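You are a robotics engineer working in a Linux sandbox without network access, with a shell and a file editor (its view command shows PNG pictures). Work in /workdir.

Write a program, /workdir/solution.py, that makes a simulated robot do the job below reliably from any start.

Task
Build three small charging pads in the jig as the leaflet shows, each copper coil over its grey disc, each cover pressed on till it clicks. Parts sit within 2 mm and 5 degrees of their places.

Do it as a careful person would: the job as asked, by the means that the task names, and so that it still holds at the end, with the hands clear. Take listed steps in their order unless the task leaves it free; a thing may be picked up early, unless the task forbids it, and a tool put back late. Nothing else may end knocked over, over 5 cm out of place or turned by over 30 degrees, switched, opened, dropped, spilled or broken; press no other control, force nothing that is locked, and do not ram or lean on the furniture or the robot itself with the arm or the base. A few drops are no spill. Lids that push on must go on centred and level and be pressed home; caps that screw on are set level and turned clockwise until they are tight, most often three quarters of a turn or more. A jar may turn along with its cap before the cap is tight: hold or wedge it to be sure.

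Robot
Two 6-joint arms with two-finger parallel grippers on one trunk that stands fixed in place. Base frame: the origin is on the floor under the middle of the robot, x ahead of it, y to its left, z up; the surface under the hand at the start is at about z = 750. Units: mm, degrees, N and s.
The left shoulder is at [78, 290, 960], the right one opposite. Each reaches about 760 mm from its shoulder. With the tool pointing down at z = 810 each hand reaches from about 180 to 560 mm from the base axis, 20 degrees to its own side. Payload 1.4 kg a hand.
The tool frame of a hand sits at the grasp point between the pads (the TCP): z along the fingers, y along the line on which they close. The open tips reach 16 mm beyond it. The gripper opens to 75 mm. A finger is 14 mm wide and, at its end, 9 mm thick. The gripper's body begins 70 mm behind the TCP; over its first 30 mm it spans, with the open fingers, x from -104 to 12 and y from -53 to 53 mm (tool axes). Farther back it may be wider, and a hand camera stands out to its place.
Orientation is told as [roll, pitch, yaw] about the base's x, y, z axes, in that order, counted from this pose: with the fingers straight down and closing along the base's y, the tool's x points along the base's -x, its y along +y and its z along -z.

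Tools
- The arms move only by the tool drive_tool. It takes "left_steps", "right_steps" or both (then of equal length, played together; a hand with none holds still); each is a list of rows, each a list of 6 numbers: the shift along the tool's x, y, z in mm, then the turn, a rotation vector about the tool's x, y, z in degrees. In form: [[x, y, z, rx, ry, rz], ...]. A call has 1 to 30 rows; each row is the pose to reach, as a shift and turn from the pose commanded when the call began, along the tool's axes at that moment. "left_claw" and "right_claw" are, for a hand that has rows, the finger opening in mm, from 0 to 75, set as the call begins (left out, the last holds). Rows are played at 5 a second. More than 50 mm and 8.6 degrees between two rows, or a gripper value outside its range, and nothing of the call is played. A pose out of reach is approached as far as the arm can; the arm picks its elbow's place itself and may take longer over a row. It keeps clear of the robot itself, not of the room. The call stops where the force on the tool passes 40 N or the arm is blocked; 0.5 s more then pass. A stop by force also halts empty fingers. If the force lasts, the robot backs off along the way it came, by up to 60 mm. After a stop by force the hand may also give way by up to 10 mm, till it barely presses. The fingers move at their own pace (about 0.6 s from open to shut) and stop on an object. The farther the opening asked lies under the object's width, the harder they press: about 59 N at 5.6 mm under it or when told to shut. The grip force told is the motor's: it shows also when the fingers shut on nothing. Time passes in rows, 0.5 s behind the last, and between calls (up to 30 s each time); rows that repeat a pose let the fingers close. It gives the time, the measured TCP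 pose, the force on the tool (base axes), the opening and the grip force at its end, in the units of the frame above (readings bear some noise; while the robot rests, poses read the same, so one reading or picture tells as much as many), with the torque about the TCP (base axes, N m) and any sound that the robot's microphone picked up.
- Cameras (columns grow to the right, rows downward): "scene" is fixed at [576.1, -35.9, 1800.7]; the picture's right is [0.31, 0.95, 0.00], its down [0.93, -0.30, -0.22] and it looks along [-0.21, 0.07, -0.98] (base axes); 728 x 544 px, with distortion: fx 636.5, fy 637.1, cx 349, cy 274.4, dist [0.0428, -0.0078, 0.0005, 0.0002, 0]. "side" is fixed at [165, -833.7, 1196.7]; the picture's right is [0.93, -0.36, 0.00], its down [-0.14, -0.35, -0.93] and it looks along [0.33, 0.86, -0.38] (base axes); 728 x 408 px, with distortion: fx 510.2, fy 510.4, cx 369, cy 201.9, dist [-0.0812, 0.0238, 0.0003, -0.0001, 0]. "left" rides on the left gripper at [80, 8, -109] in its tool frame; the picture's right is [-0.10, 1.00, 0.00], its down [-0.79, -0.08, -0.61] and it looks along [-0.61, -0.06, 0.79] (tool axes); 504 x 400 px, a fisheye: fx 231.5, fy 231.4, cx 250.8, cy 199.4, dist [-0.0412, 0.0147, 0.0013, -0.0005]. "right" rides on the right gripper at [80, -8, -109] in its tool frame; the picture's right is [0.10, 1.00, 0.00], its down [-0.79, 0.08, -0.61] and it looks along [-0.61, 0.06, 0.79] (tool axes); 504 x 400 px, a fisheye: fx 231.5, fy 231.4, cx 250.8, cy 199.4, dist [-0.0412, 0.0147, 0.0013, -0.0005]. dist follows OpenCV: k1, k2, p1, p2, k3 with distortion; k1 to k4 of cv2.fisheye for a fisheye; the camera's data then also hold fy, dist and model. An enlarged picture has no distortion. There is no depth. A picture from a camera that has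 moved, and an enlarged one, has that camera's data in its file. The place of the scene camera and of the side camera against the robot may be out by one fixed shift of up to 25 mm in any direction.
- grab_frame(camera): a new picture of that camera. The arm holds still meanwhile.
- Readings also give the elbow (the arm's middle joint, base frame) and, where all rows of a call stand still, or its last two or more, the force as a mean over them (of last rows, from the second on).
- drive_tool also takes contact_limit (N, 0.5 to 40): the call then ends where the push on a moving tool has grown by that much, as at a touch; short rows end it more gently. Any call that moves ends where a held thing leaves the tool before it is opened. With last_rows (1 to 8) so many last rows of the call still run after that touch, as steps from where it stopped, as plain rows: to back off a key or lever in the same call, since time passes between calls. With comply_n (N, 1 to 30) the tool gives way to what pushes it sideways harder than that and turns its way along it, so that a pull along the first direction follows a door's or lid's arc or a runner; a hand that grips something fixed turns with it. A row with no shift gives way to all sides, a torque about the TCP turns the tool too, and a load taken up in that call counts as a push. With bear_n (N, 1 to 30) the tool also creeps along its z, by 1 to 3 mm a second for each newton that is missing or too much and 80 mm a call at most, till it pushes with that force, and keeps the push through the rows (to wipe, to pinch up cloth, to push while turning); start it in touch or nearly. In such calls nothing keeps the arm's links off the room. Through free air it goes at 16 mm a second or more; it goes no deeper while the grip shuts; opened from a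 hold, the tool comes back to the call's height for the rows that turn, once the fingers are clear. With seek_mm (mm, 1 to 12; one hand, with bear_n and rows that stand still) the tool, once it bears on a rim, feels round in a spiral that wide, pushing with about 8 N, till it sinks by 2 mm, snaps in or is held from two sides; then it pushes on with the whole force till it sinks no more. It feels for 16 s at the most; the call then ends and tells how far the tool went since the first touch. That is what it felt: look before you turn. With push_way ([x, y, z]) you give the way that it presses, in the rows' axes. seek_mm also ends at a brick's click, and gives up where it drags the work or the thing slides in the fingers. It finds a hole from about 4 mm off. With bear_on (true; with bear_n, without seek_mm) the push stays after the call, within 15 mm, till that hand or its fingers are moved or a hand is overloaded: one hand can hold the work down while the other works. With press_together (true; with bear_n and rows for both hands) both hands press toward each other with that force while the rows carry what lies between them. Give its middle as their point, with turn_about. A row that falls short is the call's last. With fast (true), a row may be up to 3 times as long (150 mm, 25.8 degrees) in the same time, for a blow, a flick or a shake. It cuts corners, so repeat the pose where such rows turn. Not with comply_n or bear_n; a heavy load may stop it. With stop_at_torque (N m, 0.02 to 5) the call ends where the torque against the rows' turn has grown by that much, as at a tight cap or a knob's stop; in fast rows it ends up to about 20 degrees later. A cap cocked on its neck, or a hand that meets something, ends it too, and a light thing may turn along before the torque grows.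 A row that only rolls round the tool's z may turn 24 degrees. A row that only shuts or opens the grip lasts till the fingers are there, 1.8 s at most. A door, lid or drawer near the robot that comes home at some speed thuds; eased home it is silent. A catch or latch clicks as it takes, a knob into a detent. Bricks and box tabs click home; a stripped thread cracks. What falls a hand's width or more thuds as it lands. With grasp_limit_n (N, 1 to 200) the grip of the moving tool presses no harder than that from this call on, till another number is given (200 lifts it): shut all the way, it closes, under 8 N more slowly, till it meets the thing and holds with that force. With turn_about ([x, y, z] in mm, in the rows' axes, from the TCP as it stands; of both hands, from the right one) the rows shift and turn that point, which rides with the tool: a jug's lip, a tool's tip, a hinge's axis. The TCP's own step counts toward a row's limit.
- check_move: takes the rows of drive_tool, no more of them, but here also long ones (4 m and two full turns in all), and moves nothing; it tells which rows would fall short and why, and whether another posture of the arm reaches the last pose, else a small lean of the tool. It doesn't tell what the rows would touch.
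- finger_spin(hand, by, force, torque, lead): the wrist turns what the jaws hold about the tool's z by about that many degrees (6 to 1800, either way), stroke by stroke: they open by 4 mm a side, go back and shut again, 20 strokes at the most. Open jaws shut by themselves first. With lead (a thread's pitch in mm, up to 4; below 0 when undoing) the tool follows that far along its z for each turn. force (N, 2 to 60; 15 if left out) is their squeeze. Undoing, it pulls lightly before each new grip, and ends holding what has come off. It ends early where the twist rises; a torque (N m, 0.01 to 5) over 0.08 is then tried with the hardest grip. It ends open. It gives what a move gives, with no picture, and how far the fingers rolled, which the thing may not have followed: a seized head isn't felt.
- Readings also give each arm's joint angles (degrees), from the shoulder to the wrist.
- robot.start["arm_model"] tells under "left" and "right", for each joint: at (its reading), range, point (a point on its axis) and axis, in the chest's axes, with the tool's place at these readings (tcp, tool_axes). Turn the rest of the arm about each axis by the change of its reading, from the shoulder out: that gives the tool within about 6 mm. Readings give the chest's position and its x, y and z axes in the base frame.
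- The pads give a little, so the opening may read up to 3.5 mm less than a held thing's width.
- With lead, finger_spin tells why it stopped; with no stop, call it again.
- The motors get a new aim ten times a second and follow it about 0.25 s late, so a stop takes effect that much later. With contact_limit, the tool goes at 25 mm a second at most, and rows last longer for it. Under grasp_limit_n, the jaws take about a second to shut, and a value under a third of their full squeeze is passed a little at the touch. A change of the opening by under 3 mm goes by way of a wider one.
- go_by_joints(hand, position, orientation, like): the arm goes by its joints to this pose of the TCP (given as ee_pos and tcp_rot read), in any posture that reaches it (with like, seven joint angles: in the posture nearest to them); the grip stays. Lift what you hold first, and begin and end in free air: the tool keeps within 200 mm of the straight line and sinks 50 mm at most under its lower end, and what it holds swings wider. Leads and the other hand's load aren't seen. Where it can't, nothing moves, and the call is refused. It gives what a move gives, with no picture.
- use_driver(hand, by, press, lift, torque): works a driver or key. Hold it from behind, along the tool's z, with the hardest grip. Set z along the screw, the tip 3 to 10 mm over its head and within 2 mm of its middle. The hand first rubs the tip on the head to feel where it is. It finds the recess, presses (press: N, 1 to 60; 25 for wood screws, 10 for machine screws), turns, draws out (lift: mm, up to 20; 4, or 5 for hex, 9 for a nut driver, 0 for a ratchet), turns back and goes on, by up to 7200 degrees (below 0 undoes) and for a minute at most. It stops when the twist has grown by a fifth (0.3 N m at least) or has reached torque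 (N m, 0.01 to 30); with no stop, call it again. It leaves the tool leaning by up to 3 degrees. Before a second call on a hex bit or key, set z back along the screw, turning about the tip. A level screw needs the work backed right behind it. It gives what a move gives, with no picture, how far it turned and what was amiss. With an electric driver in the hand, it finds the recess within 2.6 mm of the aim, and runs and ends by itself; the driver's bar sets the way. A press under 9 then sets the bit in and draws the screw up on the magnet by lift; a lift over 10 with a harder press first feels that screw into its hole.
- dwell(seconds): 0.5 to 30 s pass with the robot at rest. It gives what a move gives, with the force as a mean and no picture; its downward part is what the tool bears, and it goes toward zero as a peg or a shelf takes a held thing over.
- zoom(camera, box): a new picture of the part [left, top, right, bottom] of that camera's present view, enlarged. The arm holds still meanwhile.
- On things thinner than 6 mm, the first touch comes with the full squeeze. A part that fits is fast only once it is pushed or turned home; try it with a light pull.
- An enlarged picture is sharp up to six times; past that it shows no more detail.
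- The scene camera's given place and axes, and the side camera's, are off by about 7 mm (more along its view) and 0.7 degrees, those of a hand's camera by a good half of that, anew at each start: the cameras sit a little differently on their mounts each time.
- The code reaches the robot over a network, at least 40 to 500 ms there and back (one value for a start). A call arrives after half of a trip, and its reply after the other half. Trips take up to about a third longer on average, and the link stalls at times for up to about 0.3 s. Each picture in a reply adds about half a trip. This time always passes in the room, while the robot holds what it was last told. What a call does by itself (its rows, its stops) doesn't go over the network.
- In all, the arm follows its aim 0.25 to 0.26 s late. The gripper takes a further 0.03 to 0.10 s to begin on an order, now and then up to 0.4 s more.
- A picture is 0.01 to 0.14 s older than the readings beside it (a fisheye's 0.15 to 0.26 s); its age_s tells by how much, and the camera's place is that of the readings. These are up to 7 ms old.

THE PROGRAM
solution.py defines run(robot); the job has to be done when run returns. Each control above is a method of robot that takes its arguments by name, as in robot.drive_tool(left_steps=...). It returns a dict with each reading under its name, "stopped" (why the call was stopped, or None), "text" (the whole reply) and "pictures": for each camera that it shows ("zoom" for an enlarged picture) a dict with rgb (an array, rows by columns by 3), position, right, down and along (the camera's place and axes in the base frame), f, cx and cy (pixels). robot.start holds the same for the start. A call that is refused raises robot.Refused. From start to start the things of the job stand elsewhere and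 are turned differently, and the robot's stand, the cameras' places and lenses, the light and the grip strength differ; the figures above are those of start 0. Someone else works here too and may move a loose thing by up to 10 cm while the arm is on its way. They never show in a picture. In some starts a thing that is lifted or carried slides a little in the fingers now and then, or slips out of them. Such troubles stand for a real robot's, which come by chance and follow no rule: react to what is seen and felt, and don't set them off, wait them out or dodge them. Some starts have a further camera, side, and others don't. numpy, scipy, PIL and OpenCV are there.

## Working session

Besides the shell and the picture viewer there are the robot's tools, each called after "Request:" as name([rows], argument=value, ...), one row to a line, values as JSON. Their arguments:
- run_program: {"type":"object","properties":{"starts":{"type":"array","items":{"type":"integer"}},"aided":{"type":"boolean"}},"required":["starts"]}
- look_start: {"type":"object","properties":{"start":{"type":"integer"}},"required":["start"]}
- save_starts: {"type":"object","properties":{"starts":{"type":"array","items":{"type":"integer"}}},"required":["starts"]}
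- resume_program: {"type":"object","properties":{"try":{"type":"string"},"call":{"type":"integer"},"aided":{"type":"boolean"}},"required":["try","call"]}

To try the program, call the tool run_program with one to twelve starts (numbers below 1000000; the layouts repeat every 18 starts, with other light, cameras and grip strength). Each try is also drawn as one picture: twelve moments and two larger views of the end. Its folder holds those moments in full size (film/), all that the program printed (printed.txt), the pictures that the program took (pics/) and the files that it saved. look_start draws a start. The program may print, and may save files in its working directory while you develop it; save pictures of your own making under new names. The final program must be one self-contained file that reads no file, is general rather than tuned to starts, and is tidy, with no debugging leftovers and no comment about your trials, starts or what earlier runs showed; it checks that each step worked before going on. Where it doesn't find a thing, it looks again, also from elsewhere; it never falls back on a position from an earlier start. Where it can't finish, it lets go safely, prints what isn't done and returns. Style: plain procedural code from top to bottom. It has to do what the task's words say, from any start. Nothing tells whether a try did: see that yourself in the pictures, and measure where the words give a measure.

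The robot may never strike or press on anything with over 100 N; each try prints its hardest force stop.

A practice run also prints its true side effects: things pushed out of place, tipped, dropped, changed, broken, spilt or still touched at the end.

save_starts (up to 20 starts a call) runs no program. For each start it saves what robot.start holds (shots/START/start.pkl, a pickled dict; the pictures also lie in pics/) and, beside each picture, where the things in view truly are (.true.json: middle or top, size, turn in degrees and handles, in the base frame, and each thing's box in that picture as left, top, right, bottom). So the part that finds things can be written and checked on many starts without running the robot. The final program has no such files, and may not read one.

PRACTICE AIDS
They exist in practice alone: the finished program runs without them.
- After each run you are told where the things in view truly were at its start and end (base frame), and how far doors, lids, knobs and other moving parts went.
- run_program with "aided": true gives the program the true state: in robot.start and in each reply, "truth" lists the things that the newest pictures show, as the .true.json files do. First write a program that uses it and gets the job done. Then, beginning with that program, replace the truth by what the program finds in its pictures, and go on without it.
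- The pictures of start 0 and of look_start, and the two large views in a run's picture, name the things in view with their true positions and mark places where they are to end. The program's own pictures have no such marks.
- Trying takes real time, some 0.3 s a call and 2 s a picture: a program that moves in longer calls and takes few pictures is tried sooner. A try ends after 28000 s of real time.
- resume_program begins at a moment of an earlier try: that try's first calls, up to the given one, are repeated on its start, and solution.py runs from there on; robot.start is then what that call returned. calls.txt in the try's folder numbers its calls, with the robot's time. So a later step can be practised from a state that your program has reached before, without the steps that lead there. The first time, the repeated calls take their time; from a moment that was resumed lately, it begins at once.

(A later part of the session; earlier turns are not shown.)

```bash
cd /workdir && sed -n 1520,1817p solution.py
```

```text
    d, tilt = gap(T, part['T']), tilt_of(part['T'])
    twist = 0 if part['kind'] in ROUND else (d[5] + 90) % 180 - 90 if part['kind'] == 'cover' else d[5]
    if (d[2] + 0.3 * tilt > 2.6 or d[2] < -4 or tilt > 5.5 or is_overturned(part)
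            or np.hypot(d[0], d[1]) > 1.6 * slack + max(0, -d[2]) or abs(twist) > 4 * slack):
        return False
    x, y = T[:2, 3] + d[:2] * (part['kind'] != 'disc')
    part.update(T=flat(x, y, T[2, 3], yaw_of(part['T'])), sigma=np.array([0.5, 0.5, 0, 0, 0, 0.4]) * slack)
    return True


def press_cover(cell, k, cover):
    """Presses the middle of a cover with shut fingers till it clicks."""
    def goal(height):
        return place(seat_of(cell, 'cover', k)) @ pose((1, 0, 28 + height), POINTING_DOWN)

    arm, before = cell['arms'][int(goal(0)[1, 3] < 0)], cell['snaps']
    if wake(cell, arm):
        travel(cell, arm, goal(35), 0)
        look(cell, arm, 4, close=False)
        move(cell, arm, goal(12))
        for force in (12, 28):
            if (cell['snaps'] == before and look(cell, arm, 2)
                    and servo(cell, arm, lambda: goal(6), (1.5, 1.5, 2, 2, 2, 6))):
                move(cell, arm, goal(-1), step=3, push=True)
                play(cell, arm, [arm['aim']] * 12, bear_n=force)
                play(cell, arm, [raised(arm['aim'], 15 + force)])
                jump(cell, arm, joints_for(arm, goal(18), arm['q']))
        travel(cell, arm, goal(18), 70)
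        inspect(cell, arm, cover, 5)


def reach_behind(cell, arm, cover, behind):
    """Lowers the shut fingers to behind(), next to a cover; tells whether they are there."""
    stray = is_stray(cover)
    loose = cover, (3, 3, stray, 2 * stray, 2 * stray, 3)
    return (travel(cell, arm, behind(45), 0) and look(cell, arm, 4, loose, close=False) and cover['match'] > 0.28
            and move(cell, arm, behind(16), step=12) and look(cell, arm, 1.5)
            and servo(cell, arm, behind, (2.5, 3, 1.3, 3, 3, 4)))


def draw_near(cell, cover):
    """Hooks a far cover and slides it nearer till it tips over its rail toward the hand; tells whether it can."""
    arm, rack = cell['arms'][int(cover['T'][1, 3] < 0)], cover['tray']
    cover.update(T=flat(*cover['T'][:2, 3], rack['T'][2, 3], yaw_of(cover['T'])), sigma=np.array(PART_SIGMA))

    def on_rack():
        return apply(inv(rack['T']), cover['T'][:3, 3])

    def hook(R, x, height=0):
        edge = R @ (1, -9 * np.sign(R[2, 1]), FINGERTIP[0, 2])
        return rack['T'] @ pose((x + 31, on_rack()[1], 3.2 + height) - edge, R)

    leans = [(roll, turn((0, -roll, 0)) @ turn((0, 0, skew)) @ POINTING_DOWN)
             for roll in (20, 25, 30, 35) for skew in (90, -90)]
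    cost, R = min(((roll + strain(cell, arm, hook(R, on_rack()[0] + 10)), R) for roll, R in leans), key=lambda o: o[0])
    if not (cost < np.inf and wake(cell, arm)):
        return False
    if reach_behind(cell, arm, cover, lambda height=0: hook(R, on_rack()[0] + 10, height)):
        start = on_rack()[0]
        end = round(start, -2) - 24
        for x in np.linspace(start + 10, end, 4)[1:]:
            move(cell, arm, hook(R, x), step=2.5)
        cover['T'] = nudged(cover['T'], np.r_[(end - start) * rack['T'][:3, 0], 0, 0, 0])
        move(cell, arm, hook(R, end + 12, 14), step=3)
    draw_up(cell, arm)
    tipped = [nudged(cover['T'], np.r_[0, 0, -a / 7, -a * rack['T'][:3, 1]]) for a in (0, 13, 17, 21)]
    if inspect(cell, arm, cover, 14, tipped) and on_rails(cover):
        cover['T'] = raised(cover['T'], np.clip(on_rack()[2], -2.2, 0) - on_rack()[2])
    return True


def push_free(cell, cover):
    """Pushes a hemmed-in cover lengthwise with shut fingers till one end stands free; tells whether it can."""
    arm, tried, options = cell['arms'][int(cover['T'][1, 3] < 0)], cover.setdefault('pushes', []), []

    def level():
        return flat(*cover['T'][:2, 3], TABLE, yaw_of(cover['T']))

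    def tips_at(x, y, height, skew):
        return level() @ pose((x, y, height + FINGERTIP[0, 2]), turn((0, 0, skew)) @ POINTING_DOWN)

    for s, distance in itertools.product((1, -1), (32, 44, 56)) if len(tried) < 4 else ():
        shift, stops = s * distance * level()[:3, 0], s * np.arange(-68, distance - 47, 12)
        onward = plan(cell, dict(cover, T=nudged(cover['T'], np.r_[shift, 0, 0, 0])))
        for y, skew in itertools.product(range(-12, 13, 6), (0, 180)) if onward and onward['rise'] < 2 else ():
            height = 3.5 + max(blocked(cell, cover, tips_at(x, y, 0, skew), -OPENING / 2) for x in stops)
            if TABLE + height < apply(cover['T'], (-39 * s, y, 7))[2]:
                cost = onward['cost'] + 15 * onward['rise'] + distance / 8 + 2 * height + abs(y) / 3
                cost += max(0, 290 - cover['T'][0, 3] - shift[0]) + 40 * sum(shift @ other > 0 for other in tried)
                cost += max(strain(cell, arm, tips_at(x, y, height, skew)) for x in stops[[0, -1]])
                options.append((cost, shift, stops, y, height, skew))
    options = [option for option in options if option[0] < np.inf]
    if not (options and wake(cell, arm)):
        return False
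    _, shift, stops, y, height, skew = min(options, key=lambda o: o[0])
    tried.append(shift)
    if reach_behind(cell, arm, cover, lambda above=0: tips_at(stops[0], y, height + above, skew)):
        for x in stops[1:]:
            T = tips_at(x, y, height, skew)
            if not move(cell, arm, T, step=2.5) or np.hypot(*tip_gap(hand_pose(arm), T)[:2]) > 9:
                break
        move(cell, arm, tips_at(x + 9 * np.sign(stops[0]), y, height + 8, skew), step=3)
        cover['T'] = nudged(cover['T'], np.r_[shift, 0, 0, 0])
    draw_up(cell, arm)
    cover['lost'] = True
    return True


# ---------------------------------------------------------------- the job

def viewpoint(cell, T, before):
    """An arm and a hand pose, unlike those before, from which a part at T shows its face whichever way it is tipped."""
    options = []
    for arm, skew, lean in itertools.product(cell['arms'], range(-75, 76, 25), (0, 10, 20, 30)):
        R = turn((0, 0, outward(arm, T))) @ turn((0, -lean, 0)) @ turn((0, 0, skew)) @ POINTING_DOWN
        ray = R @ arm['mount'][:3, 2]
        view = pose(np.r_[T[:2, 3], RESTING - 5] + 55 * ray / ray[2], R)
        face = -ray[2] * T[2, 2] - abs(ray[:2] @ T[:2, 2])
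        cost = strain(cell, arm, view) - 60 * min(face, 0.6) + abs(skew) / 20 + lean / 10
        options.append((cost + 30 * sum(np.linalg.norm(gap(view, other)) < 50 for other in before), arm, view))
    cost, arm, view = min(options, key=lambda o: o[0])
    return (arm, view) if cost < np.inf else (None, None)


def find_again(cell, part):
    """Looks for a part that is not where it was: in the scene camera first, then with a hand from close by."""
    last, views = flat(*part['T'][:2, 3], RESTING, yaw_of(part['T'])), []
    tried = part.get('missed', [])[1:]
    for reach in (150, 200, 300, 300):
        for arm in cell['arms']:
            park(cell, arm)
        top, C, free = overhead(cell['robot']), cell['scene'], apart_from_others(cell, part)
        for tray in cell['bodies']:
            if 'slots' in tray and tray is not cell['jig']:
                follow_tray(top, C, tray, cell['bodies'])
        places = from_above(top, cell['first view'], C, dict(part, T=last), free, reach) + [last]
        T = min(places, key=lambda S: sum(np.linalg.norm((S - other)[:2, 3]) < 15 for other in tried))
        tried.append(T)
        part['T'] = flat(*T[:2, 3], RESTING, yaw_of(T))
        arm, view = viewpoint(cell, T, views)
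        if arm and wake(cell, arm):
            views.append(view)
            travel(cell, arm, view, 70)
            tilts = [12, 25] + [40] * (part['kind'] in SMALL)
            starts = [raised(S, z - S[2, 3]) for S in [T] + tilted(part['T'], tilts) for z in (753, 764, 775)]
            starts += [S @ flat(0, 0, 0, 180) for S in starts if part['kind'] == 'board']
            if inspect(cell, arm, part, 45 if T is last else 12, starts):
                return True
    return False


def detour(cell, part, seat, cost):
    """A free seat by way of which the part gets to its own more easily than at this cost, and the grip to get there."""
    options = []
    for stop in free_seats(cell, part) if part['kind'] in ('shell', 'cover') else ():
        T = place(stop)
        if all(np.linalg.norm((T - other)[:2, 3]) > 20 for other in part.get('stops', []) + [part['T'], place(seat)]):
            first = plan(cell, part, T, 'carry' if stop[0] is part['tray'] else 'fit')
            second = first and plan(cell, dict(part, T=T, sigma=np.array(PART_SIGMA)), place(seat))
            onward = second['cost'] if second else 200
            if first and max(first['cost'], onward) < cost - 8:
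                options.append((first['cost'] + onward, stop, first))
    return min(options, key=lambda o: o[0])[1:] if options else None


def lies_far(cell, part):
    """Whether the part is a cover that lies flat on its rails, too far out for a sure grip."""
    return on_rails(part) and tilt_of(part['T']) < 8 and (plan(cell, part) or dict(strain=np.inf))['strain'] > 28


def is_hemmed_in(cell, part):
    """Whether the part is a fallen cover that the fingers cannot get round where it lies."""
    fallen = part['kind'] == 'cover' and is_stray(part) and not on_rails(part)
    most = 0.7 if len(part.get('missed', ())) > 1 else 2
    return fallen and (plan(cell, part) or dict(rise=np.inf))['rise'] > most


def bring(cell, part, seat, purpose='fit'):
    """Takes the part to the seat, or to a place from which it gets there more easily; tells whether there is a way."""
    way = plan(cell, part, place(seat), purpose)
    cost = way['cost'] if way else 999
    other = cost > 33 and detour(cell, part, seat, cost)
    rough = cost > 50 and part['kind'] in SMALL and is_stray(part) and plan(cell, part, purpose='carry')
    if rough and rough['cost'] + 15 < cost:
        lay_flat(cell, part, seat, rough)
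    elif other:
        carry(cell, part, *other)
        part['stops'] = part.get('stops', []) + [part['T']]
    elif way:
        carry(cell, part, seat, way)
    return bool(way or other or rough)


def right_board(cell, board):
    """Brings an overturned board onto the outermost free supports, or turns it there; tells whether there is a way."""
    seat = max(free_seats(cell, board), key=lambda s: abs(place(s)[1, 3]), default=None)
    if not seat:
        return False
    x, y, z = gap(place(seat), board['T'])[:3]
    if abs(x) > 5 or abs(y) > 9 or z < -3 or abs(board['T'][0, 1]) > 0.3:
        return bring(cell, board, (seat[0], seat[1] @ flat(0, 0, 0, 180 * (abs(yaw_of(board['T'])) > 120))), 'carry')
    way = plan(cell, board, purpose='turn')
    if way:
        turn_over(cell, board, seat, way)
    return bool(way)


def fit_part(cell, part, k):
    """Puts a part in its place in pad k, taking it up anew where it doesn't lie flat; tells whether it does."""
    seat, snaps, cover = seat_of(cell, part['kind'], k), cell['snaps'], part['kind'] == 'cover'
    looked_again = False
    for _ in range(14):
        if part.get('lost') and not find_again(cell, part):
            return False
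        d = gap(place(seat), part['T'])
        if cover and cell['snaps'] == snaps and np.hypot(d[0], d[1]) < 2 + max(0, -d[2]) and d[2] < 3.5:
            press_cover(cell, k, part)
            if part['lost']:
                continue
        part['clicked'] = cell['snaps'] > snaps or part.get('clicked', False)
        home = not cover or part['clicked'] or gap(place(seat), part['T'])[2] < 0.4
        if home and lies_on(part, seat, 1 + 0.3 * part['clicked']):
            return True
        if is_stray(part):
            any(lies_on(part, other, 3 if other[0] is part['tray'] else 1) for other in free_seats(cell, part))
        if not (lies_far(cell, part) and draw_near(cell, part) or is_hemmed_in(cell, part) and push_free(cell, part)
                or (right_board(cell, part) if is_overturned(part) else bring(cell, part, seat))):
            if looked_again:
                return False
            looked_again = part['lost'] = True
    return False


def next_pair(cell, parts, nests):
    """The part to fit next and its nest: of the best way to share the parts out, the hardest pair within reach.

    That leaves free places for the detours that a far nest or a far part needs.
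    """
    ways = [[plan(cell, part, place(seat_of(cell, part['kind'], k))) for k in nests] for part in parts]
    costs = np.array([[min(way['cost'], 70) if way else 80.0 for way in row] for row in ways], float)
    far = costs.min(1) > 33
    costs[far] += costs.min(0)
    columns = range(len(nests))
    order = min(itertools.permutations(range(len(parts)), len(nests)), key=lambda o: (costs[o, columns] ** 2).sum())
    k = max(columns, key=lambda j: costs[order[j], j] * (not far[order[j]]))
    return order[k], nests[k]


def build(cell):
    """Goes through the leaflet's steps, each for all three pads, with a second round for what had to be put off."""
    for arm in cell['arms'][::-1]:
        wake(cell, arm)
    for (step, kind), _ in itertools.product(enumerate(HOLDS), range(2)):
        parts = [b for b in cell['bodies'] if b['kind'] == kind and all(pad.get(kind) is not b for pad in cell['pads'])]
        nests = [k for k, pad in enumerate(cell['pads']) if len(pad) == step]
        while nests:
            i, k = next_pair(cell, parts, nests)
            part = parts.pop(i)
            nests.remove(k)
            if fit_part(cell, part, k):
                cell['pads'][k][kind] = part
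                if kind == 'shell':
                    part['nest'] = place(seat_of(cell, kind, k))


def map_table(cell):
    """Surveys the table with the arms aside, and again with them elsewhere if a fixture is not seen."""
    for x, y, z in ((0, 0, 0), (-70, 70, 40), (-60, -120, 60)):
        for arm in cell['arms']:
            jump(cell, arm, posture(arm, pose((x, y * arm['side'], z)) @ rest_pose(arm))[0])
            arm['parked'] = True
        cell['first view'] = overhead(cell['robot'])
        cell['bodies'], cell['scene'] = survey(cell['first view'])
        if cell['bodies']:
            cell.update({b['kind']: b for b in cell['bodies'] if 'slots' in b})
            return True
    return False


def run(robot):
    arms = [make_arm(robot.start, name) for name in ('left', 'right')]
    cell = dict(robot=robot, arms=arms, pads=[{}, {}, {}], snaps=0)
    take_readings(cell, robot.start)
    if not map_table(cell):
        print('Nothing is built: the jig or a tray of parts is not to be seen.')
        return
    try:
        build(cell)
    except robot.Refused as refusal:
        print('The robot refused a call:', refusal)
    for arm in cell['arms']:
        if arm['holds']:
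            swing(cell, arm, RESTING - (hand_pose(arm) @ arm['grip'])[2, 3], push=True)
            let_go(cell, arm)
        park(cell, arm)
    for k, pad in enumerate(cell['pads']):
        missing = [kind for kind in HOLDS if kind not in pad]
        print(f'Pad {k + 1} is not done, it lacks: ' + ', '.join(missing) if missing else f'Pad {k + 1} is built.')
```

Request:
run_program(starts=[170,171,172,173,174,177,178,181,183,185,193,200])

```text
start 170: the program ran to its end; ended at 1270 s after 652 calls; force stops 0; side effects: none; picture: runs/041_start170/film.png
truly, at the start (base frame, mm): bottom shell middle [366.0, 377.0, 771.0], turned -5.0 degrees; ferrite disc middle [596.0, 218.0, 767.0], turned -91.0 degrees; copper coil middle [592.0, -10.0, 767.0], turned -91.0 degrees; circuit board middle [517.0, 130.0, 768.0], turned -91.0 degrees; bottom shell middle [465.0, 367.0, 771.0], turned -5.0 degrees; ferrite disc middle [594.0, 142.0, 767.0], turned -91.0 degrees; copper coil middle [590.0, -86.0, 767.0], turned -91.0 degrees; circuit board middle [515.0, 30.0, 768.0], turned -91.0 degrees; bottom shell middle [565.0, 358.0, 771.0], turned -5.0 degrees; ferrite disc middle [593.0, 66.0, 767.0], turned -91.0 degrees; copper coil middle [589.0, -162.0, 767.0], turned -91.0 degrees; circuit board middle [514.0, -70.0, 768.0], turned -91.0 degrees; top cover middle [371.0, -277.0, 771.0], turned 0.0 degrees; top cover middle [471.0, -277.0, 771.0], turned 0.0 degrees; top cover middle [571.0, -276.0, 771.0], turned 0.0 degrees; shell board middle [466.0, 374.0, 758.0], turned -95.0 degrees
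truly, at the end (base frame, mm): bottom shell middle [400.0, 140.0, 773.0], turned -90.0 degrees; ferrite disc middle [417.0, 40.0, 773.0], turned -79.0 degrees; copper coil middle [417.0, -60.0, 775.0], turned -123.0 degrees; circuit board middle [381.0, 140.0, 774.0], turned -90.0 degrees; bottom shell middle [400.0, 40.0, 773.0], turned -90.0 degrees; ferrite disc middle [416.0, 141.0, 773.0], turned -81.0 degrees; copper coil middle [416.0, 141.0, 775.0], turned -92.0 degrees; circuit board middle [382.0, 40.0, 774.0], turned -90.0 degrees; bottom shell middle [400.0, -60.0, 773.0], turned -90.0 degrees; ferrite disc middle [417.0, -60.0, 773.0], turned -65.0 degrees; copper coil middle [417.0, 40.0, 775.0], turned -101.0 degrees; circuit board middle [381.0, -59.0, 774.0], turned -90.0 degrees; top cover middle [406.0, 140.0, 776.0], turned -90.0 degrees; top cover middle [406.0, 40.0, 776.0], turned 90.0 degrees; top cover middle [406.0, -60.0, 776.0], turned 90.0 degrees; post cap middle [375.0, 495.0, 757.0], turned -90.0 degrees
Pad 1 is built.
Pad 2 is built.
Pad 3 is built.

start 171: the program ran to its end; ended at 1249 s after 681 calls; force stops 0; side effects: none; picture: runs/041_start171/film.png
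truly, at the start (base frame, mm): bottom shell middle [360.0, 283.0, 771.0], turned 2.0 degrees; ferrite disc middle [532.0, 130.0, 767.0], turned -89.0 degrees; copper coil middle [534.0, -98.0, 767.0], turned -89.0 degrees; circuit board middle [455.0, 39.0, 768.0], turned -89.0 degrees; bottom shell middle [460.0, 286.0, 771.0], turned 2.0 degrees; ferrite disc middle [532.0, 54.0, 767.0], turned -89.0 degrees; copper coil middle [534.0, -174.0, 767.0], turned -89.0 degrees; circuit board middle [456.0, -61.0, 768.0], turned -89.0 degrees; bottom shell middle [560.0, 289.0, 771.0], turned 2.0 degrees; ferrite disc middle [533.0, -22.0, 767.0], turned -89.0 degrees; copper coil middle [535.0, -250.0, 767.0], turned -89.0 degrees; circuit board middle [457.0, -161.0, 768.0], turned -89.0 degrees; top cover middle [310.0, -370.0, 771.0], turned 0.0 degrees; top cover middle [410.0, -370.0, 771.0], turned 0.0 degrees; top cover middle [510.0, -371.0, 771.0], turned 0.0 degrees; shell board middle [460.0, 292.0, 758.0], turned -88.0 degrees
truly, at the end (base frame, mm): bottom shell middle [350.0, -160.0, 773.0], turned -90.0 degrees; ferrite disc middle [366.0, 40.0, 773.0], turned -70.0 degrees; copper coil middle [366.0, -160.0, 775.0], turned -101.0 degrees; circuit board middle [331.0, 40.0, 774.0], turned -90.0 degrees; bottom shell middle [350.0, 40.0, 773.0], turned -90.0 degrees; ferrite disc middle [366.0, -60.0, 773.0], turned -58.0 degrees; copper coil middle [367.0, -60.0, 775.0], turned -101.0 degrees; circuit board middle [331.0, -160.0, 774.0], turned -90.0 degrees; bottom shell middle [350.0, -60.0, 773.0], turned -90.0 degrees; ferrite disc middle [366.0, -160.0, 773.0], turned -123.0 degrees; copper coil middle [366.0, 40.0, 775.0], turned -93.0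 degrees; circuit board middle [332.0, -60.0, 774.0], turned -90.0 degrees; top cover middle [356.0, 40.0, 776.0], turned -90.0 degrees; top cover middle [356.0, -160.0, 776.0], turned -91.0 degrees; top cover middle [356.0, -60.0, 776.0], turned -91.0 degrees; arm collar middle [325.0, 515.0, 765.0], turned -90.0 degrees
Pad 1 is built.
Pad 2 is built.
Pad 3 is built.

start 172: the program ran to its end; ended at 1085 s after 687 calls; force stops 0; side effects: none; picture: runs/041_start172/film.png
truly, at the start (base frame, mm): bottom shell middle [403.0, 329.0, 771.0], turned -10.0 degrees; ferrite disc middle [541.0, 190.0, 767.0], turned -91.0 degrees; copper coil middle [537.0, -38.0, 767.0], turned -91.0 degrees; circuit board middle [463.0, 102.0, 768.0], turned -91.0 degrees; bottom shell middle [501.0, 312.0, 771.0], turned -10.0 degrees; ferrite disc middle [540.0, 114.0, 767.0], turned -91.0 degrees; copper coil middle [536.0, -114.0, 767.0], turned -91.0 degrees; circuit board middle [461.0, 2.0, 768.0], turned -91.0 degrees; bottom shell middle [600.0, 296.0, 771.0], turned -10.0 degrees; ferrite disc middle [539.0, 38.0, 767.0], turned -91.0 degrees; copper coil middle [535.0, -190.0, 767.0], turned -91.0 degrees; circuit board middle [459.0, -98.0, 768.0], turned -91.0 degrees; top cover middle [340.0, -322.0, 771.0], turned 3.0 degrees; top cover middle [440.0, -318.0, 771.0], turned 3.0 degrees; top cover middle [540.0, -313.0, 771.0], turned 3.0 degrees; post cap middle [325.0, 445.0, 757.0], turned -90.0 degrees
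truly, at the end (base frame, mm): bottom shell middle [350.0, -110.0, 773.0], turned -90.0 degrees; ferrite disc middle [366.0, 90.0, 773.0], turned -77.0 degrees; copper coil middle [367.0, -110.0, 775.0], turned -118.0 degrees; circuit board middle [331.0, 90.0, 774.0], turned -90.0 degrees; bottom shell middle [350.0, 90.0, 773.0], turned -90.0 degrees; ferrite disc middle [366.0, -9.0, 773.0], turned -69.0 degrees; copper coil middle [366.0, 90.0, 775.0], turned -100.0 degrees; circuit board middle [331.0, -9.0, 774.0], turned -90.0 degrees; bottom shell middle [350.0, -10.0, 773.0], turned -90.0 degrees; ferrite disc middle [367.0, -110.0, 773.0], turned -57.0 degrees; copper coil middle [366.0, -9.0, 775.0], turned -102.0 degrees; circuit board middle [332.0, -110.0, 774.0], turned -90.0 degrees; top cover middle [356.0, 90.0, 776.0], turned -90.0 degrees; top cover middle [356.0, -10.0, 776.0], turned -90.0 degrees; top cover middle [356.0, -110.0, 776.0], turned -90.0 degrees; post cap middle [325.0, 445.0, 757.0], turned -90.0 degrees
Pad 1 is built.
Pad 2 is built.
Pad 3 is built.

start 173: the program ran to its end; ended at 1062 s after 654 calls; force stops 0; side effects: none; picture: runs/041_start173/film.png
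truly, at the start (base frame, mm): bottom shell middle [353.0, 393.0, 771.0], turned 3.0 degrees; ferrite disc middle [547.0, 288.0, 767.0], turned -90.0 degrees; copper coil middle [545.0, 60.0, 767.0], turned -90.0 degrees; circuit board middle [469.0, 199.0, 768.0], turned -90.0 degrees; bottom shell middle [453.0, 398.0, 771.0], turned 3.0 degrees; ferrite disc middle [546.0, 212.0, 767.0], turned -90.0 degrees; copper coil middle [545.0, -16.0, 767.0], turned -90.0 degrees; circuit board middle [469.0, 99.0, 768.0], turned -90.0 degrees; bottom shell middle [553.0, 403.0, 771.0], turned 3.0 degrees; ferrite disc middle [546.0, 136.0, 767.0], turned -90.0 degrees; copper coil middle [545.0, -92.0, 767.0], turned -90.0 degrees; circuit board middle [468.0, -1.0, 768.0], turned -90.0 degrees; top cover middle [325.0, -199.0, 771.0], turned -8.0 degrees; top cover middle [424.0, -214.0, 771.0], turned -8.0 degrees; top cover middle [523.0, -228.0, 771.0], turned -8.0 degrees; shell board middle [452.0, 405.0, 758.0], turned -87.0 degrees
truly, at the end (base frame, mm): bottom shell middle [350.0, 190.0, 773.0], turned -90.0 degrees; ferrite disc middle [367.0, 190.0, 773.0], turned -89.0 degrees; copper coil middle [367.0, 189.0, 775.0], turned -57.0 degrees; circuit board middle [332.0, 190.0, 774.0], turned -90.0 degrees; bottom shell middle [350.0, 90.0, 773.0], turned -90.0 degrees; ferrite disc middle [366.0, 90.0, 773.0], turned -80.0 degrees; copper coil middle [366.0, -10.0, 775.0], turned -124.0 degrees; circuit board middle [331.0, 90.0, 774.0], turned -90.0 degrees; bottom shell middle [350.0, -10.0, 773.0], turned -90.0 degrees; ferrite disc middle [367.0, -10.0, 773.0], turned -70.0 degrees; copper coil middle [366.0, 90.0, 775.0], turned -114.0 degrees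; circuit board middle [332.0, -10.0, 774.0], turned -90.0 degrees; top cover middle [356.0, 190.0, 776.0], turned 90.0 degrees; top cover middle [356.0, 90.0, 776.0], turned 90.0 degrees; top cover middle [356.0, -10.0, 776.0], turned 90.0 degrees; post cap middle [325.0, 545.0, 757.0], turned -90.0 degrees
Pad 1 is built.
Pad 2 is built.
Pad 3 is built.

start 174: the program ran to its end; ended at 1269 s after 643 calls; force stops 0; side effects: none; picture: runs/041_start174/film.png
truly, at the start (base frame, mm): bottom shell middle [338.0, 373.0, 771.0], turned 3.0 degrees; ferrite disc middle [535.0, 243.0, 767.0], turned -90.0 degrees; copper coil middle [533.0, 15.0, 767.0], turned -90.0 degrees; circuit board middle [457.0, 154.0, 768.0], turned -90.0 degrees; bottom shell middle [438.0, 378.0, 771.0], turned 3.0 degrees; ferrite disc middle [535.0, 167.0, 767.0], turned -90.0 degrees; copper coil middle [533.0, -61.0, 767.0], turned -90.0 degrees; circuit board middle [457.0, 54.0, 768.0], turned -90.0 degrees; bottom shell middle [538.0, 383.0, 771.0], turned 3.0 degrees; ferrite disc middle [534.0, 91.0, 767.0], turned -90.0 degrees; copper coil middle [532.0, -137.0, 767.0], turned -90.0 degrees; circuit board middle [456.0, -46.0, 768.0], turned -90.0 degrees; top cover middle [334.0, -278.0, 771.0], turned 8.0 degrees; top cover middle [433.0, -264.0, 771.0], turned 8.0 degrees; top cover middle [532.0, -250.0, 771.0], turned 8.0 degrees; post cap middle [325.0, 495.0, 757.0], turned -90.0 degrees
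truly, at the end (base frame, mm): bottom shell middle [350.0, -60.0, 773.0], turned -90.0 degrees; ferrite disc middle [366.0, 140.0, 773.0], turned -82.0 degrees; copper coil middle [366.0, 140.0, 775.0], turned -57.0 degrees; circuit board middle [331.0, 140.0, 774.0], turned -89.0 degrees; bottom shell middle [350.0, 140.0, 773.0], turned -90.0 degrees; ferrite disc middle [366.0, 40.0, 773.0], turned -74.0 degrees; copper coil middle [367.0, -60.0, 775.0], turned -127.0 degrees; circuit board middle [331.0, 41.0, 774.0], turned -91.0 degrees; bottom shell middle [350.0, 40.0, 773.0], turned -90.0 degrees; ferrite disc middle [367.0, -60.0, 773.0], turned -63.0 degrees; copper coil middle [366.0, 40.0, 775.0], turned -103.0 degrees; circuit board middle [332.0, -59.0, 774.0], turned -90.0 degrees; top cover middle [356.0, 140.0, 776.0], turned 90.0 degrees; top cover middle [356.0, 40.0, 776.0], turned -90.0 degrees; top cover middle [356.0, -60.0, 776.0], turned -90.0 degrees; post cap middle [325.0, 495.0, 757.0], turned -90.0 degrees
Pad 1 is built.
Pad 2 is built.
Pad 3 is built.

start 177: the program ran to its end; ended at 1098 s after 634 calls; force stops 0; side effects: none; picture: runs/041_start177/film.png
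truly, at the start (base frame, mm): bottom shell middle [336.0, 231.0, 771.0], turned 4.0 degrees; ferrite disc middle [531.0, 121.0, 767.0], turned -90.0 degrees; copper coil middle [531.0, -107.0, 767.0], turned -90.0 degrees; circuit board middle [454.0, 31.0, 768.0], turned -90.0 degrees; bottom shell middle [436.0, 238.0, 771.0], turned 4.0 degrees; ferrite disc middle [531.0, 45.0, 767.0], turned -90.0 degrees; copper coil middle [531.0, -183.0, 767.0], turned -90.0 degrees; circuit board middle [454.0, -69.0, 768.0], turned -90.0 degrees; bottom shell middle [536.0, 244.0, 771.0], turned 4.0 degrees; ferrite disc middle [531.0, -31.0, 767.0], turned -90.0 degrees; copper coil middle [531.0, -259.0, 767.0], turned -90.0 degrees; circuit board middle [454.0, -169.0, 768.0], turned -90.0 degrees; top cover middle [315.0, -373.0, 771.0], turned -4.0 degrees; top cover middle [415.0, -379.0, 771.0], turned -4.0 degrees; top cover middle [515.0, -385.0, 771.0], turned -4.0 degrees; post cap middle [325.0, 395.0, 757.0], turned -90.0 degrees
truly, at the end (base frame, mm): bottom shell middle [350.0, -60.0, 773.0], turned -90.0 degrees; ferrite disc middle [367.0, 40.0, 773.0], turned -77.0 degrees; copper coil middle [367.0, -60.0, 775.0], turned -114.0 degrees; circuit board middle [332.0, 40.0, 774.0], turned -89.0 degrees; bottom shell middle [350.0, -160.0, 773.0], turned -90.0 degrees; ferrite disc middle [367.0, -60.0, 773.0], turned -65.0 degrees; copper coil middle [366.0, -160.0, 775.0], turned -106.0 degrees; circuit board middle [331.0, -60.0, 774.0], turned -90.0 degrees; bottom shell middle [350.0, 40.0, 773.0], turned -90.0 degrees; ferrite disc middle [366.0, -160.0, 773.0], turned -121.0 degrees; copper coil middle [367.0, 40.0, 775.0], turned -102.0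 degrees; circuit board middle [331.0, -160.0, 774.0], turned -90.0 degrees; top cover middle [356.0, 40.0, 776.0], turned -90.0 degrees; top cover middle [356.0, -60.0, 776.0], turned -91.0 degrees; top cover middle [356.0, -160.0, 776.0], turned -90.0 degrees; post cap middle [325.0, 395.0, 757.0], turned -90.0 degrees
Pad 1 is built.
Pad 2 is built.
Pad 3 is built.

start 178: the program ran to its end; ended at 1276 s after 710 calls; force stops 0; side effects: none; picture: runs/041_start178/film.png
truly, at the start (base frame, mm): bottom shell middle [417.0, 228.0, 771.0], turned 1.0 degrees; ferrite disc middle [594.0, 122.0, 767.0], turned -90.0 degrees; copper coil middle [594.0, -106.0, 767.0], turned -90.0 degrees; circuit board middle [517.0, 32.0, 768.0], turned -90.0 degrees; bottom shell middle [517.0, 229.0, 771.0], turned 1.0 degrees; ferrite disc middle [594.0, 46.0, 767.0], turned -90.0 degrees; copper coil middle [594.0, -182.0, 767.0], turned -90.0 degrees; circuit board middle [517.0, -68.0, 768.0], turned -90.0 degrees; bottom shell middle [617.0, 230.0, 771.0], turned 1.0 degrees; ferrite disc middle [594.0, -30.0, 767.0], turned -90.0 degrees; copper coil middle [594.0, -258.0, 767.0], turned -90.0 degrees; circuit board middle [517.0, -168.0, 768.0], turned -90.0 degrees; top cover middle [373.0, -380.0, 771.0], turned 1.0 degrees; top cover middle [473.0, -378.0, 771.0], turned 1.0 degrees; top cover middle [573.0, -376.0, 771.0], turned 1.0 degrees; post cap middle [375.0, 395.0, 757.0], turned -90.0 degrees
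truly, at the end (base frame, mm): bottom shell middle [400.0, -60.0, 773.0], turned -90.0 degrees; ferrite disc middle [417.0, -160.0, 773.0], turned -109.0 degrees; copper coil middle [417.0, -160.0, 775.0], turned -167.0 degrees; circuit board middle [381.0, 40.0, 774.0], turned -90.0 degrees; bottom shell middle [400.0, -160.0, 773.0], turned -89.0 degrees; ferrite disc middle [416.0, 40.0, 773.0], turned -65.0 degrees; copper coil middle [416.0, -60.0, 775.0], turned -102.0 degrees; circuit board middle [381.0, -60.0, 774.0], turned -91.0 degrees; bottom shell middle [400.0, 40.0, 773.0], turned -90.0 degrees; ferrite disc middle [416.0, -59.0, 773.0], turned -124.0 degrees; copper coil middle [416.0, 40.0, 775.0], turned -100.0 degrees; circuit board middle [382.0, -160.0, 774.0], turned -89.0 degrees; top cover middle [406.0, 40.0, 776.0], turned -90.0 degrees; top cover middle [406.0, -60.0, 776.0], turned -90.0 degrees; top cover middle [406.0, -160.0, 776.0], turned -90.0 degrees; post cap middle [375.0, 395.0, 757.0], turned -90.0 degrees
Pad 1 is built.
Pad 2 is built.
Pad 3 is built.

start 181: the program ran to its end; ended at 1369 s after 748 calls; force stops 0; side effects: none; picture: runs/041_start181/film.png
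truly, at the start (base frame, mm): bottom shell middle [389.0, 327.0, 771.0], turned -6.0 degrees; ferrite disc middle [588.0, 194.0, 767.0], turned -90.0 degrees; copper coil middle [586.0, -34.0, 767.0], turned -90.0 degrees; circuit board middle [510.0, 105.0, 768.0], turned -90.0 degrees; bottom shell middle [488.0, 317.0, 771.0], turned -6.0 degrees; ferrite disc middle [587.0, 118.0, 767.0], turned -90.0 degrees; copper coil middle [585.0, -110.0, 767.0], turned -90.0 degrees; circuit board middle [509.0, 5.0, 768.0], turned -90.0 degrees; bottom shell middle [588.0, 307.0, 771.0], turned -6.0 degrees; ferrite disc middle [586.0, 42.0, 767.0], turned -90.0 degrees; copper coil middle [585.0, -186.0, 767.0], turned -90.0 degrees; circuit board middle [508.0, -95.0, 768.0], turned -90.0 degrees; top cover middle [411.0, -331.0, 771.0], turned 8.0 degrees; top cover middle [510.0, -316.0, 771.0], turned 8.0 degrees; top cover middle [609.0, -302.0, 771.0], turned 8.0 degrees; post cap middle [375.0, 445.0, 757.0], turned -90.0 degrees
truly, at the end (base frame, mm): bottom shell middle [400.0, -110.0, 773.0], turned -90.0 degrees; ferrite disc middle [417.0, 91.0, 773.0], turned -81.0 degrees; copper coil middle [417.0, -110.0, 775.0], turned -121.0 degrees; circuit board middle [382.0, 90.0, 774.0], turned -90.0 degrees; bottom shell middle [400.0, -10.0, 773.0], turned -90.0 degrees; ferrite disc middle [417.0, -110.0, 773.0], turned -79.0 degrees; copper coil middle [417.0, 91.0, 775.0], turned -105.0 degrees; circuit board middle [381.0, -10.0, 774.0], turned -90.0 degrees; bottom shell middle [400.0, 90.0, 773.0], turned -90.0 degrees; ferrite disc middle [417.0, -10.0, 773.0], turned -64.0 degrees; copper coil middle [417.0, -10.0, 775.0], turned -102.0 degrees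; circuit board middle [382.0, -109.0, 774.0], turned -91.0 degrees; top cover middle [406.0, 90.0, 776.0], turned 90.0 degrees; top cover middle [406.0, -10.0, 776.0], turned -90.0 degrees; top cover middle [406.0, -110.0, 776.0], turned 91.0 degrees; post cap middle [375.0, 445.0, 757.0], turned -90.0 degrees
Pad 1 is built.
Pad 2 is built.
Pad 3 is built.

start 183: the program ran to its end; ended at 1563 s after 921 calls; force stops 0; side effects: none; picture: runs/041_start183/film.png
truly, at the start (base frame, mm): bottom shell middle [383.0, 365.0, 771.0], turned 5.0 degrees; ferrite disc middle [587.0, 216.0, 767.0], turned -89.0 degrees; copper coil middle [591.0, -12.0, 767.0], turned -89.0 degrees; circuit board middle [512.0, 125.0, 768.0], turned -89.0 degrees; bottom shell middle [482.0, 374.0, 771.0], turned 5.0 degrees; ferrite disc middle [588.0, 140.0, 767.0], turned -89.0 degrees; copper coil middle [592.0, -88.0, 767.0], turned -89.0 degrees; circuit board middle [513.0, 25.0, 768.0], turned -89.0 degrees; bottom shell middle [582.0, 382.0, 771.0], turned 5.0 degrees; ferrite disc middle [590.0, 64.0, 767.0], turned -89.0 degrees; copper coil middle [593.0, -164.0, 767.0], turned -89.0 degrees; circuit board middle [515.0, -75.0, 768.0], turned -89.0 degrees; top cover middle [461.0, -283.0, 771.0], turned 3.0 degrees; top cover middle [561.0, -279.0, 771.0], turned 3.0 degrees; top cover middle [660.0, -274.0, 771.0], turned 3.0 degrees; peg board middle [560.0, 26.0, 761.0], turned -89.0 degrees
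truly, at the end (base frame, mm): bottom shell middle [400.0, -60.0, 773.0], turned -90.0 degrees; ferrite disc middle [416.0, 141.0, 773.0], turned -79.0 degrees; copper coil middle [416.0, -60.0, 775.0], turned -65.0 degrees; circuit board middle [382.0, 140.0, 774.0], turned -90.0 degrees; bottom shell middle [400.0, 140.0, 773.0], turned -90.0 degrees; ferrite disc middle [417.0, 41.0, 773.0], turned -79.0 degrees; copper coil middle [417.0, 141.0, 775.0], turned -45.0 degrees; circuit board middle [382.0, 40.0, 774.0], turned -90.0 degrees; bottom shell middle [400.0, 40.0, 773.0], turned -90.0 degrees; ferrite disc middle [416.0, -60.0, 773.0], turned -58.0 degrees; copper coil middle [417.0, 41.0, 775.0], turned -103.0 degrees; top cover middle [406.0, 140.0, 776.0], turned 90.0 degrees; top cover middle [406.0, 40.0, 776.0], turned -90.0 degrees; top cover middle [406.0, -60.0, 776.0], turned -90.0 degrees; post cap middle [375.0, 495.0, 757.0], turned -90.0 degrees; pad holder middle [452.0, 500.0, 766.0], turned 0.0 degrees
Pad 1 is built.
Pad 2 is built.
Pad 3 is built.

start 185: the program ran to its end; ended at 1306 s after 757 calls; force stops 0; side effects: none; picture: runs/041_start185/film.png
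truly, at the start (base frame, mm): bottom shell middle [356.0, 268.0, 771.0], turned -1.0 degrees; ferrite disc middle [540.0, 145.0, 767.0], turned -90.0 degrees; copper coil middle [540.0, -83.0, 767.0], turned -90.0 degrees; circuit board middle [463.0, 55.0, 768.0], turned -90.0 degrees; bottom shell middle [456.0, 265.0, 771.0], turned -1.0 degrees; ferrite disc middle [540.0, 69.0, 767.0], turned -90.0 degrees; copper coil middle [540.0, -159.0, 767.0], turned -90.0 degrees; circuit board middle [463.0, -45.0, 768.0], turned -90.0 degrees; bottom shell middle [556.0, 263.0, 771.0], turned -1.0 degrees; ferrite disc middle [540.0, -7.0, 767.0], turned -90.0 degrees; copper coil middle [540.0, -235.0, 767.0], turned -90.0 degrees; circuit board middle [463.0, -145.0, 768.0], turned -90.0 degrees; top cover middle [404.0, -374.0, 771.0], turned 1.0 degrees; top cover middle [504.0, -372.0, 771.0], turned 1.0 degrees; top cover middle [604.0, -370.0, 771.0], turned 1.0 degrees; post cap middle [325.0, 395.0, 757.0], turned -90.0 degrees
truly, at the end (base frame, mm): bottom shell middle [350.0, -160.0, 773.0], turned -90.0 degrees; ferrite disc middle [366.0, 41.0, 773.0], turned -75.0 degrees; copper coil middle [367.0, -160.0, 775.0], turned -117.0 degrees; circuit board middle [331.0, 40.0, 774.0], turned -90.0 degrees; bottom shell middle [350.0, -60.0, 773.0], turned -90.0 degrees; ferrite disc middle [366.0, -60.0, 773.0], turned -67.0 degrees; copper coil middle [366.0, -60.0, 775.0], turned -103.0 degrees; circuit board middle [331.0, -60.0, 774.0], turned -91.0 degrees; bottom shell middle [350.0, 40.0, 773.0], turned -90.0 degrees; ferrite disc middle [367.0, -161.0, 773.0], turned -49.0 degrees; copper coil middle [366.0, 40.0, 775.0], turned -100.0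 degrees; circuit board middle [332.0, -160.0, 774.0], turned -90.0 degrees; top cover middle [356.0, 40.0, 776.0], turned -90.0 degrees; top cover middle [356.0, -60.0, 776.0], turned -90.0 degrees; top cover middle [356.0, -160.0, 776.0], turned 90.0 degrees; post cap middle [325.0, 395.0, 757.0], turned -90.0 degrees
Pad 1 is built.
Pad 2 is built.
Pad 3 is built.

start 193: the program ran to its end; ended at 1307 s after 741 calls; force stops 0; side effects: none; picture: runs/041_start193/film.png
truly, at the start (base frame, mm): bottom shell middle [440.0, 278.0, 771.0], turned -11.0 degrees; ferrite disc middle [590.0, 130.0, 767.0], turned -90.0 degrees; copper coil middle [590.0, -98.0, 767.0], turned -90.0 degrees; circuit board middle [513.0, 40.0, 768.0], turned -90.0 degrees; bottom shell middle [539.0, 259.0, 771.0], turned -11.0 degrees; ferrite disc middle [590.0, 54.0, 767.0], turned -90.0 degrees; copper coil middle [590.0, -174.0, 767.0], turned -90.0 degrees; circuit board middle [513.0, -60.0, 768.0], turned -90.0 degrees; bottom shell middle [637.0, 241.0, 771.0], turned -11.0 degrees; ferrite disc middle [590.0, -22.0, 767.0], turned -90.0 degrees; copper coil middle [590.0, -250.0, 767.0], turned -90.0 degrees; circuit board middle [513.0, -160.0, 768.0], turned -90.0 degrees; top cover middle [386.0, -384.0, 771.0], turned 1.0 degrees; top cover middle [486.0, -382.0, 771.0], turned 1.0 degrees; top cover middle [585.0, -381.0, 771.0], turned 1.0 degrees; shell board middle [540.0, 266.0, 758.0], turned -101.0 degrees
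truly, at the end (base frame, mm): bottom shell middle [400.0, -60.0, 773.0], turned -90.0 degrees; ferrite disc middle [417.0, -160.0, 773.0], turned -109.0 degrees; copper coil middle [416.0, -160.0, 775.0], turned -103.0 degrees; circuit board middle [382.0, 40.0, 774.0], turned -90.0 degrees; bottom shell middle [400.0, -160.0, 773.0], turned -90.0 degrees; ferrite disc middle [417.0, 40.0, 773.0], turned -59.0 degrees; copper coil middle [417.0, -59.0, 775.0], turned -101.0 degrees; circuit board middle [382.0, -59.0, 774.0], turned -90.0 degrees; bottom shell middle [400.0, 40.0, 773.0], turned -91.0 degrees; ferrite disc middle [417.0, -59.0, 773.0], turned -117.0 degrees; copper coil middle [417.0, 40.0, 775.0], turned -100.0 degrees; circuit board middle [381.0, -161.0, 774.0], turned -90.0 degrees; top cover middle [406.0, 40.0, 776.0], turned -90.0 degrees; top cover middle [406.0, -60.0, 776.0], turned -90.0 degrees; top cover middle [406.0, -160.0, 776.0], turned -91.0 degrees; arm collar middle [375.0, 515.0, 765.0], turned -90.0 degrees
Pad 1 is built.
Pad 2 is built.
Pad 3 is built.

start 200: the program ran to its end; ended at 1371 s after 692 calls; force stops 0; side effects: none; picture: runs/041_start200/film.png
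truly, at the start (base frame, mm): bottom shell middle [405.0, 317.0, 771.0], turned 3.0 degrees; ferrite disc middle [578.0, 193.0, 767.0], turned -90.0 degrees; copper coil middle [579.0, -35.0, 767.0], turned -90.0 degrees; circuit board middle [501.0, 103.0, 768.0], turned -90.0 degrees; bottom shell middle [505.0, 322.0, 771.0], turned 3.0 degrees; ferrite disc middle [578.0, 117.0, 767.0], turned -90.0 degrees; copper coil middle [579.0, -111.0, 767.0], turned -90.0 degrees; circuit board middle [501.0, 3.0, 768.0], turned -90.0 degrees; bottom shell middle [605.0, 327.0, 771.0], turned 3.0 degrees; ferrite disc middle [578.0, 41.0, 767.0], turned -90.0 degrees; copper coil middle [579.0, -187.0, 767.0], turned -90.0 degrees; circuit board middle [502.0, -97.0, 768.0], turned -90.0 degrees; top cover middle [399.0, -314.0, 771.0], turned 3.0 degrees; top cover middle [498.0, -308.0, 771.0], turned 3.0 degrees; top cover middle [598.0, -303.0, 771.0], turned 3.0 degrees; post cap middle [375.0, 445.0, 757.0], turned -90.0 degrees
truly, at the end (base frame, mm): bottom shell middle [400.0, -110.0, 773.0], turned -90.0 degrees; ferrite disc middle [416.0, 89.0, 773.0], turned -81.0 degrees; copper coil middle [417.0, -110.0, 775.0], turned -123.0 degrees; circuit board middle [381.0, 90.0, 774.0], turned -90.0 degrees; bottom shell middle [400.0, -10.0, 773.0], turned -90.0 degrees; ferrite disc middle [417.0, -109.0, 773.0], turned -104.0 degrees; copper coil middle [416.0, 90.0, 775.0], turned -102.0 degrees; circuit board middle [381.0, -10.0, 774.0], turned -90.0 degrees; bottom shell middle [400.0, 90.0, 773.0], turned -90.0 degrees; ferrite disc middle [417.0, -9.0, 773.0], turned -55.0 degrees; copper coil middle [417.0, -9.0, 775.0], turned -101.0 degrees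; circuit board middle [382.0, -110.0, 774.0], turned -90.0 degrees; top cover middle [406.0, 90.0, 776.0], turned 90.0 degrees; top cover middle [406.0, -10.0, 776.0], turned -90.0 degrees; top cover middle [406.0, -110.0, 776.0], turned 90.0 degrees; post cap middle [375.0, 445.0, 757.0], turned -90.0 degrees
Pad 1 is built.
Pad 2 is built.
Pad 3 is built.
```

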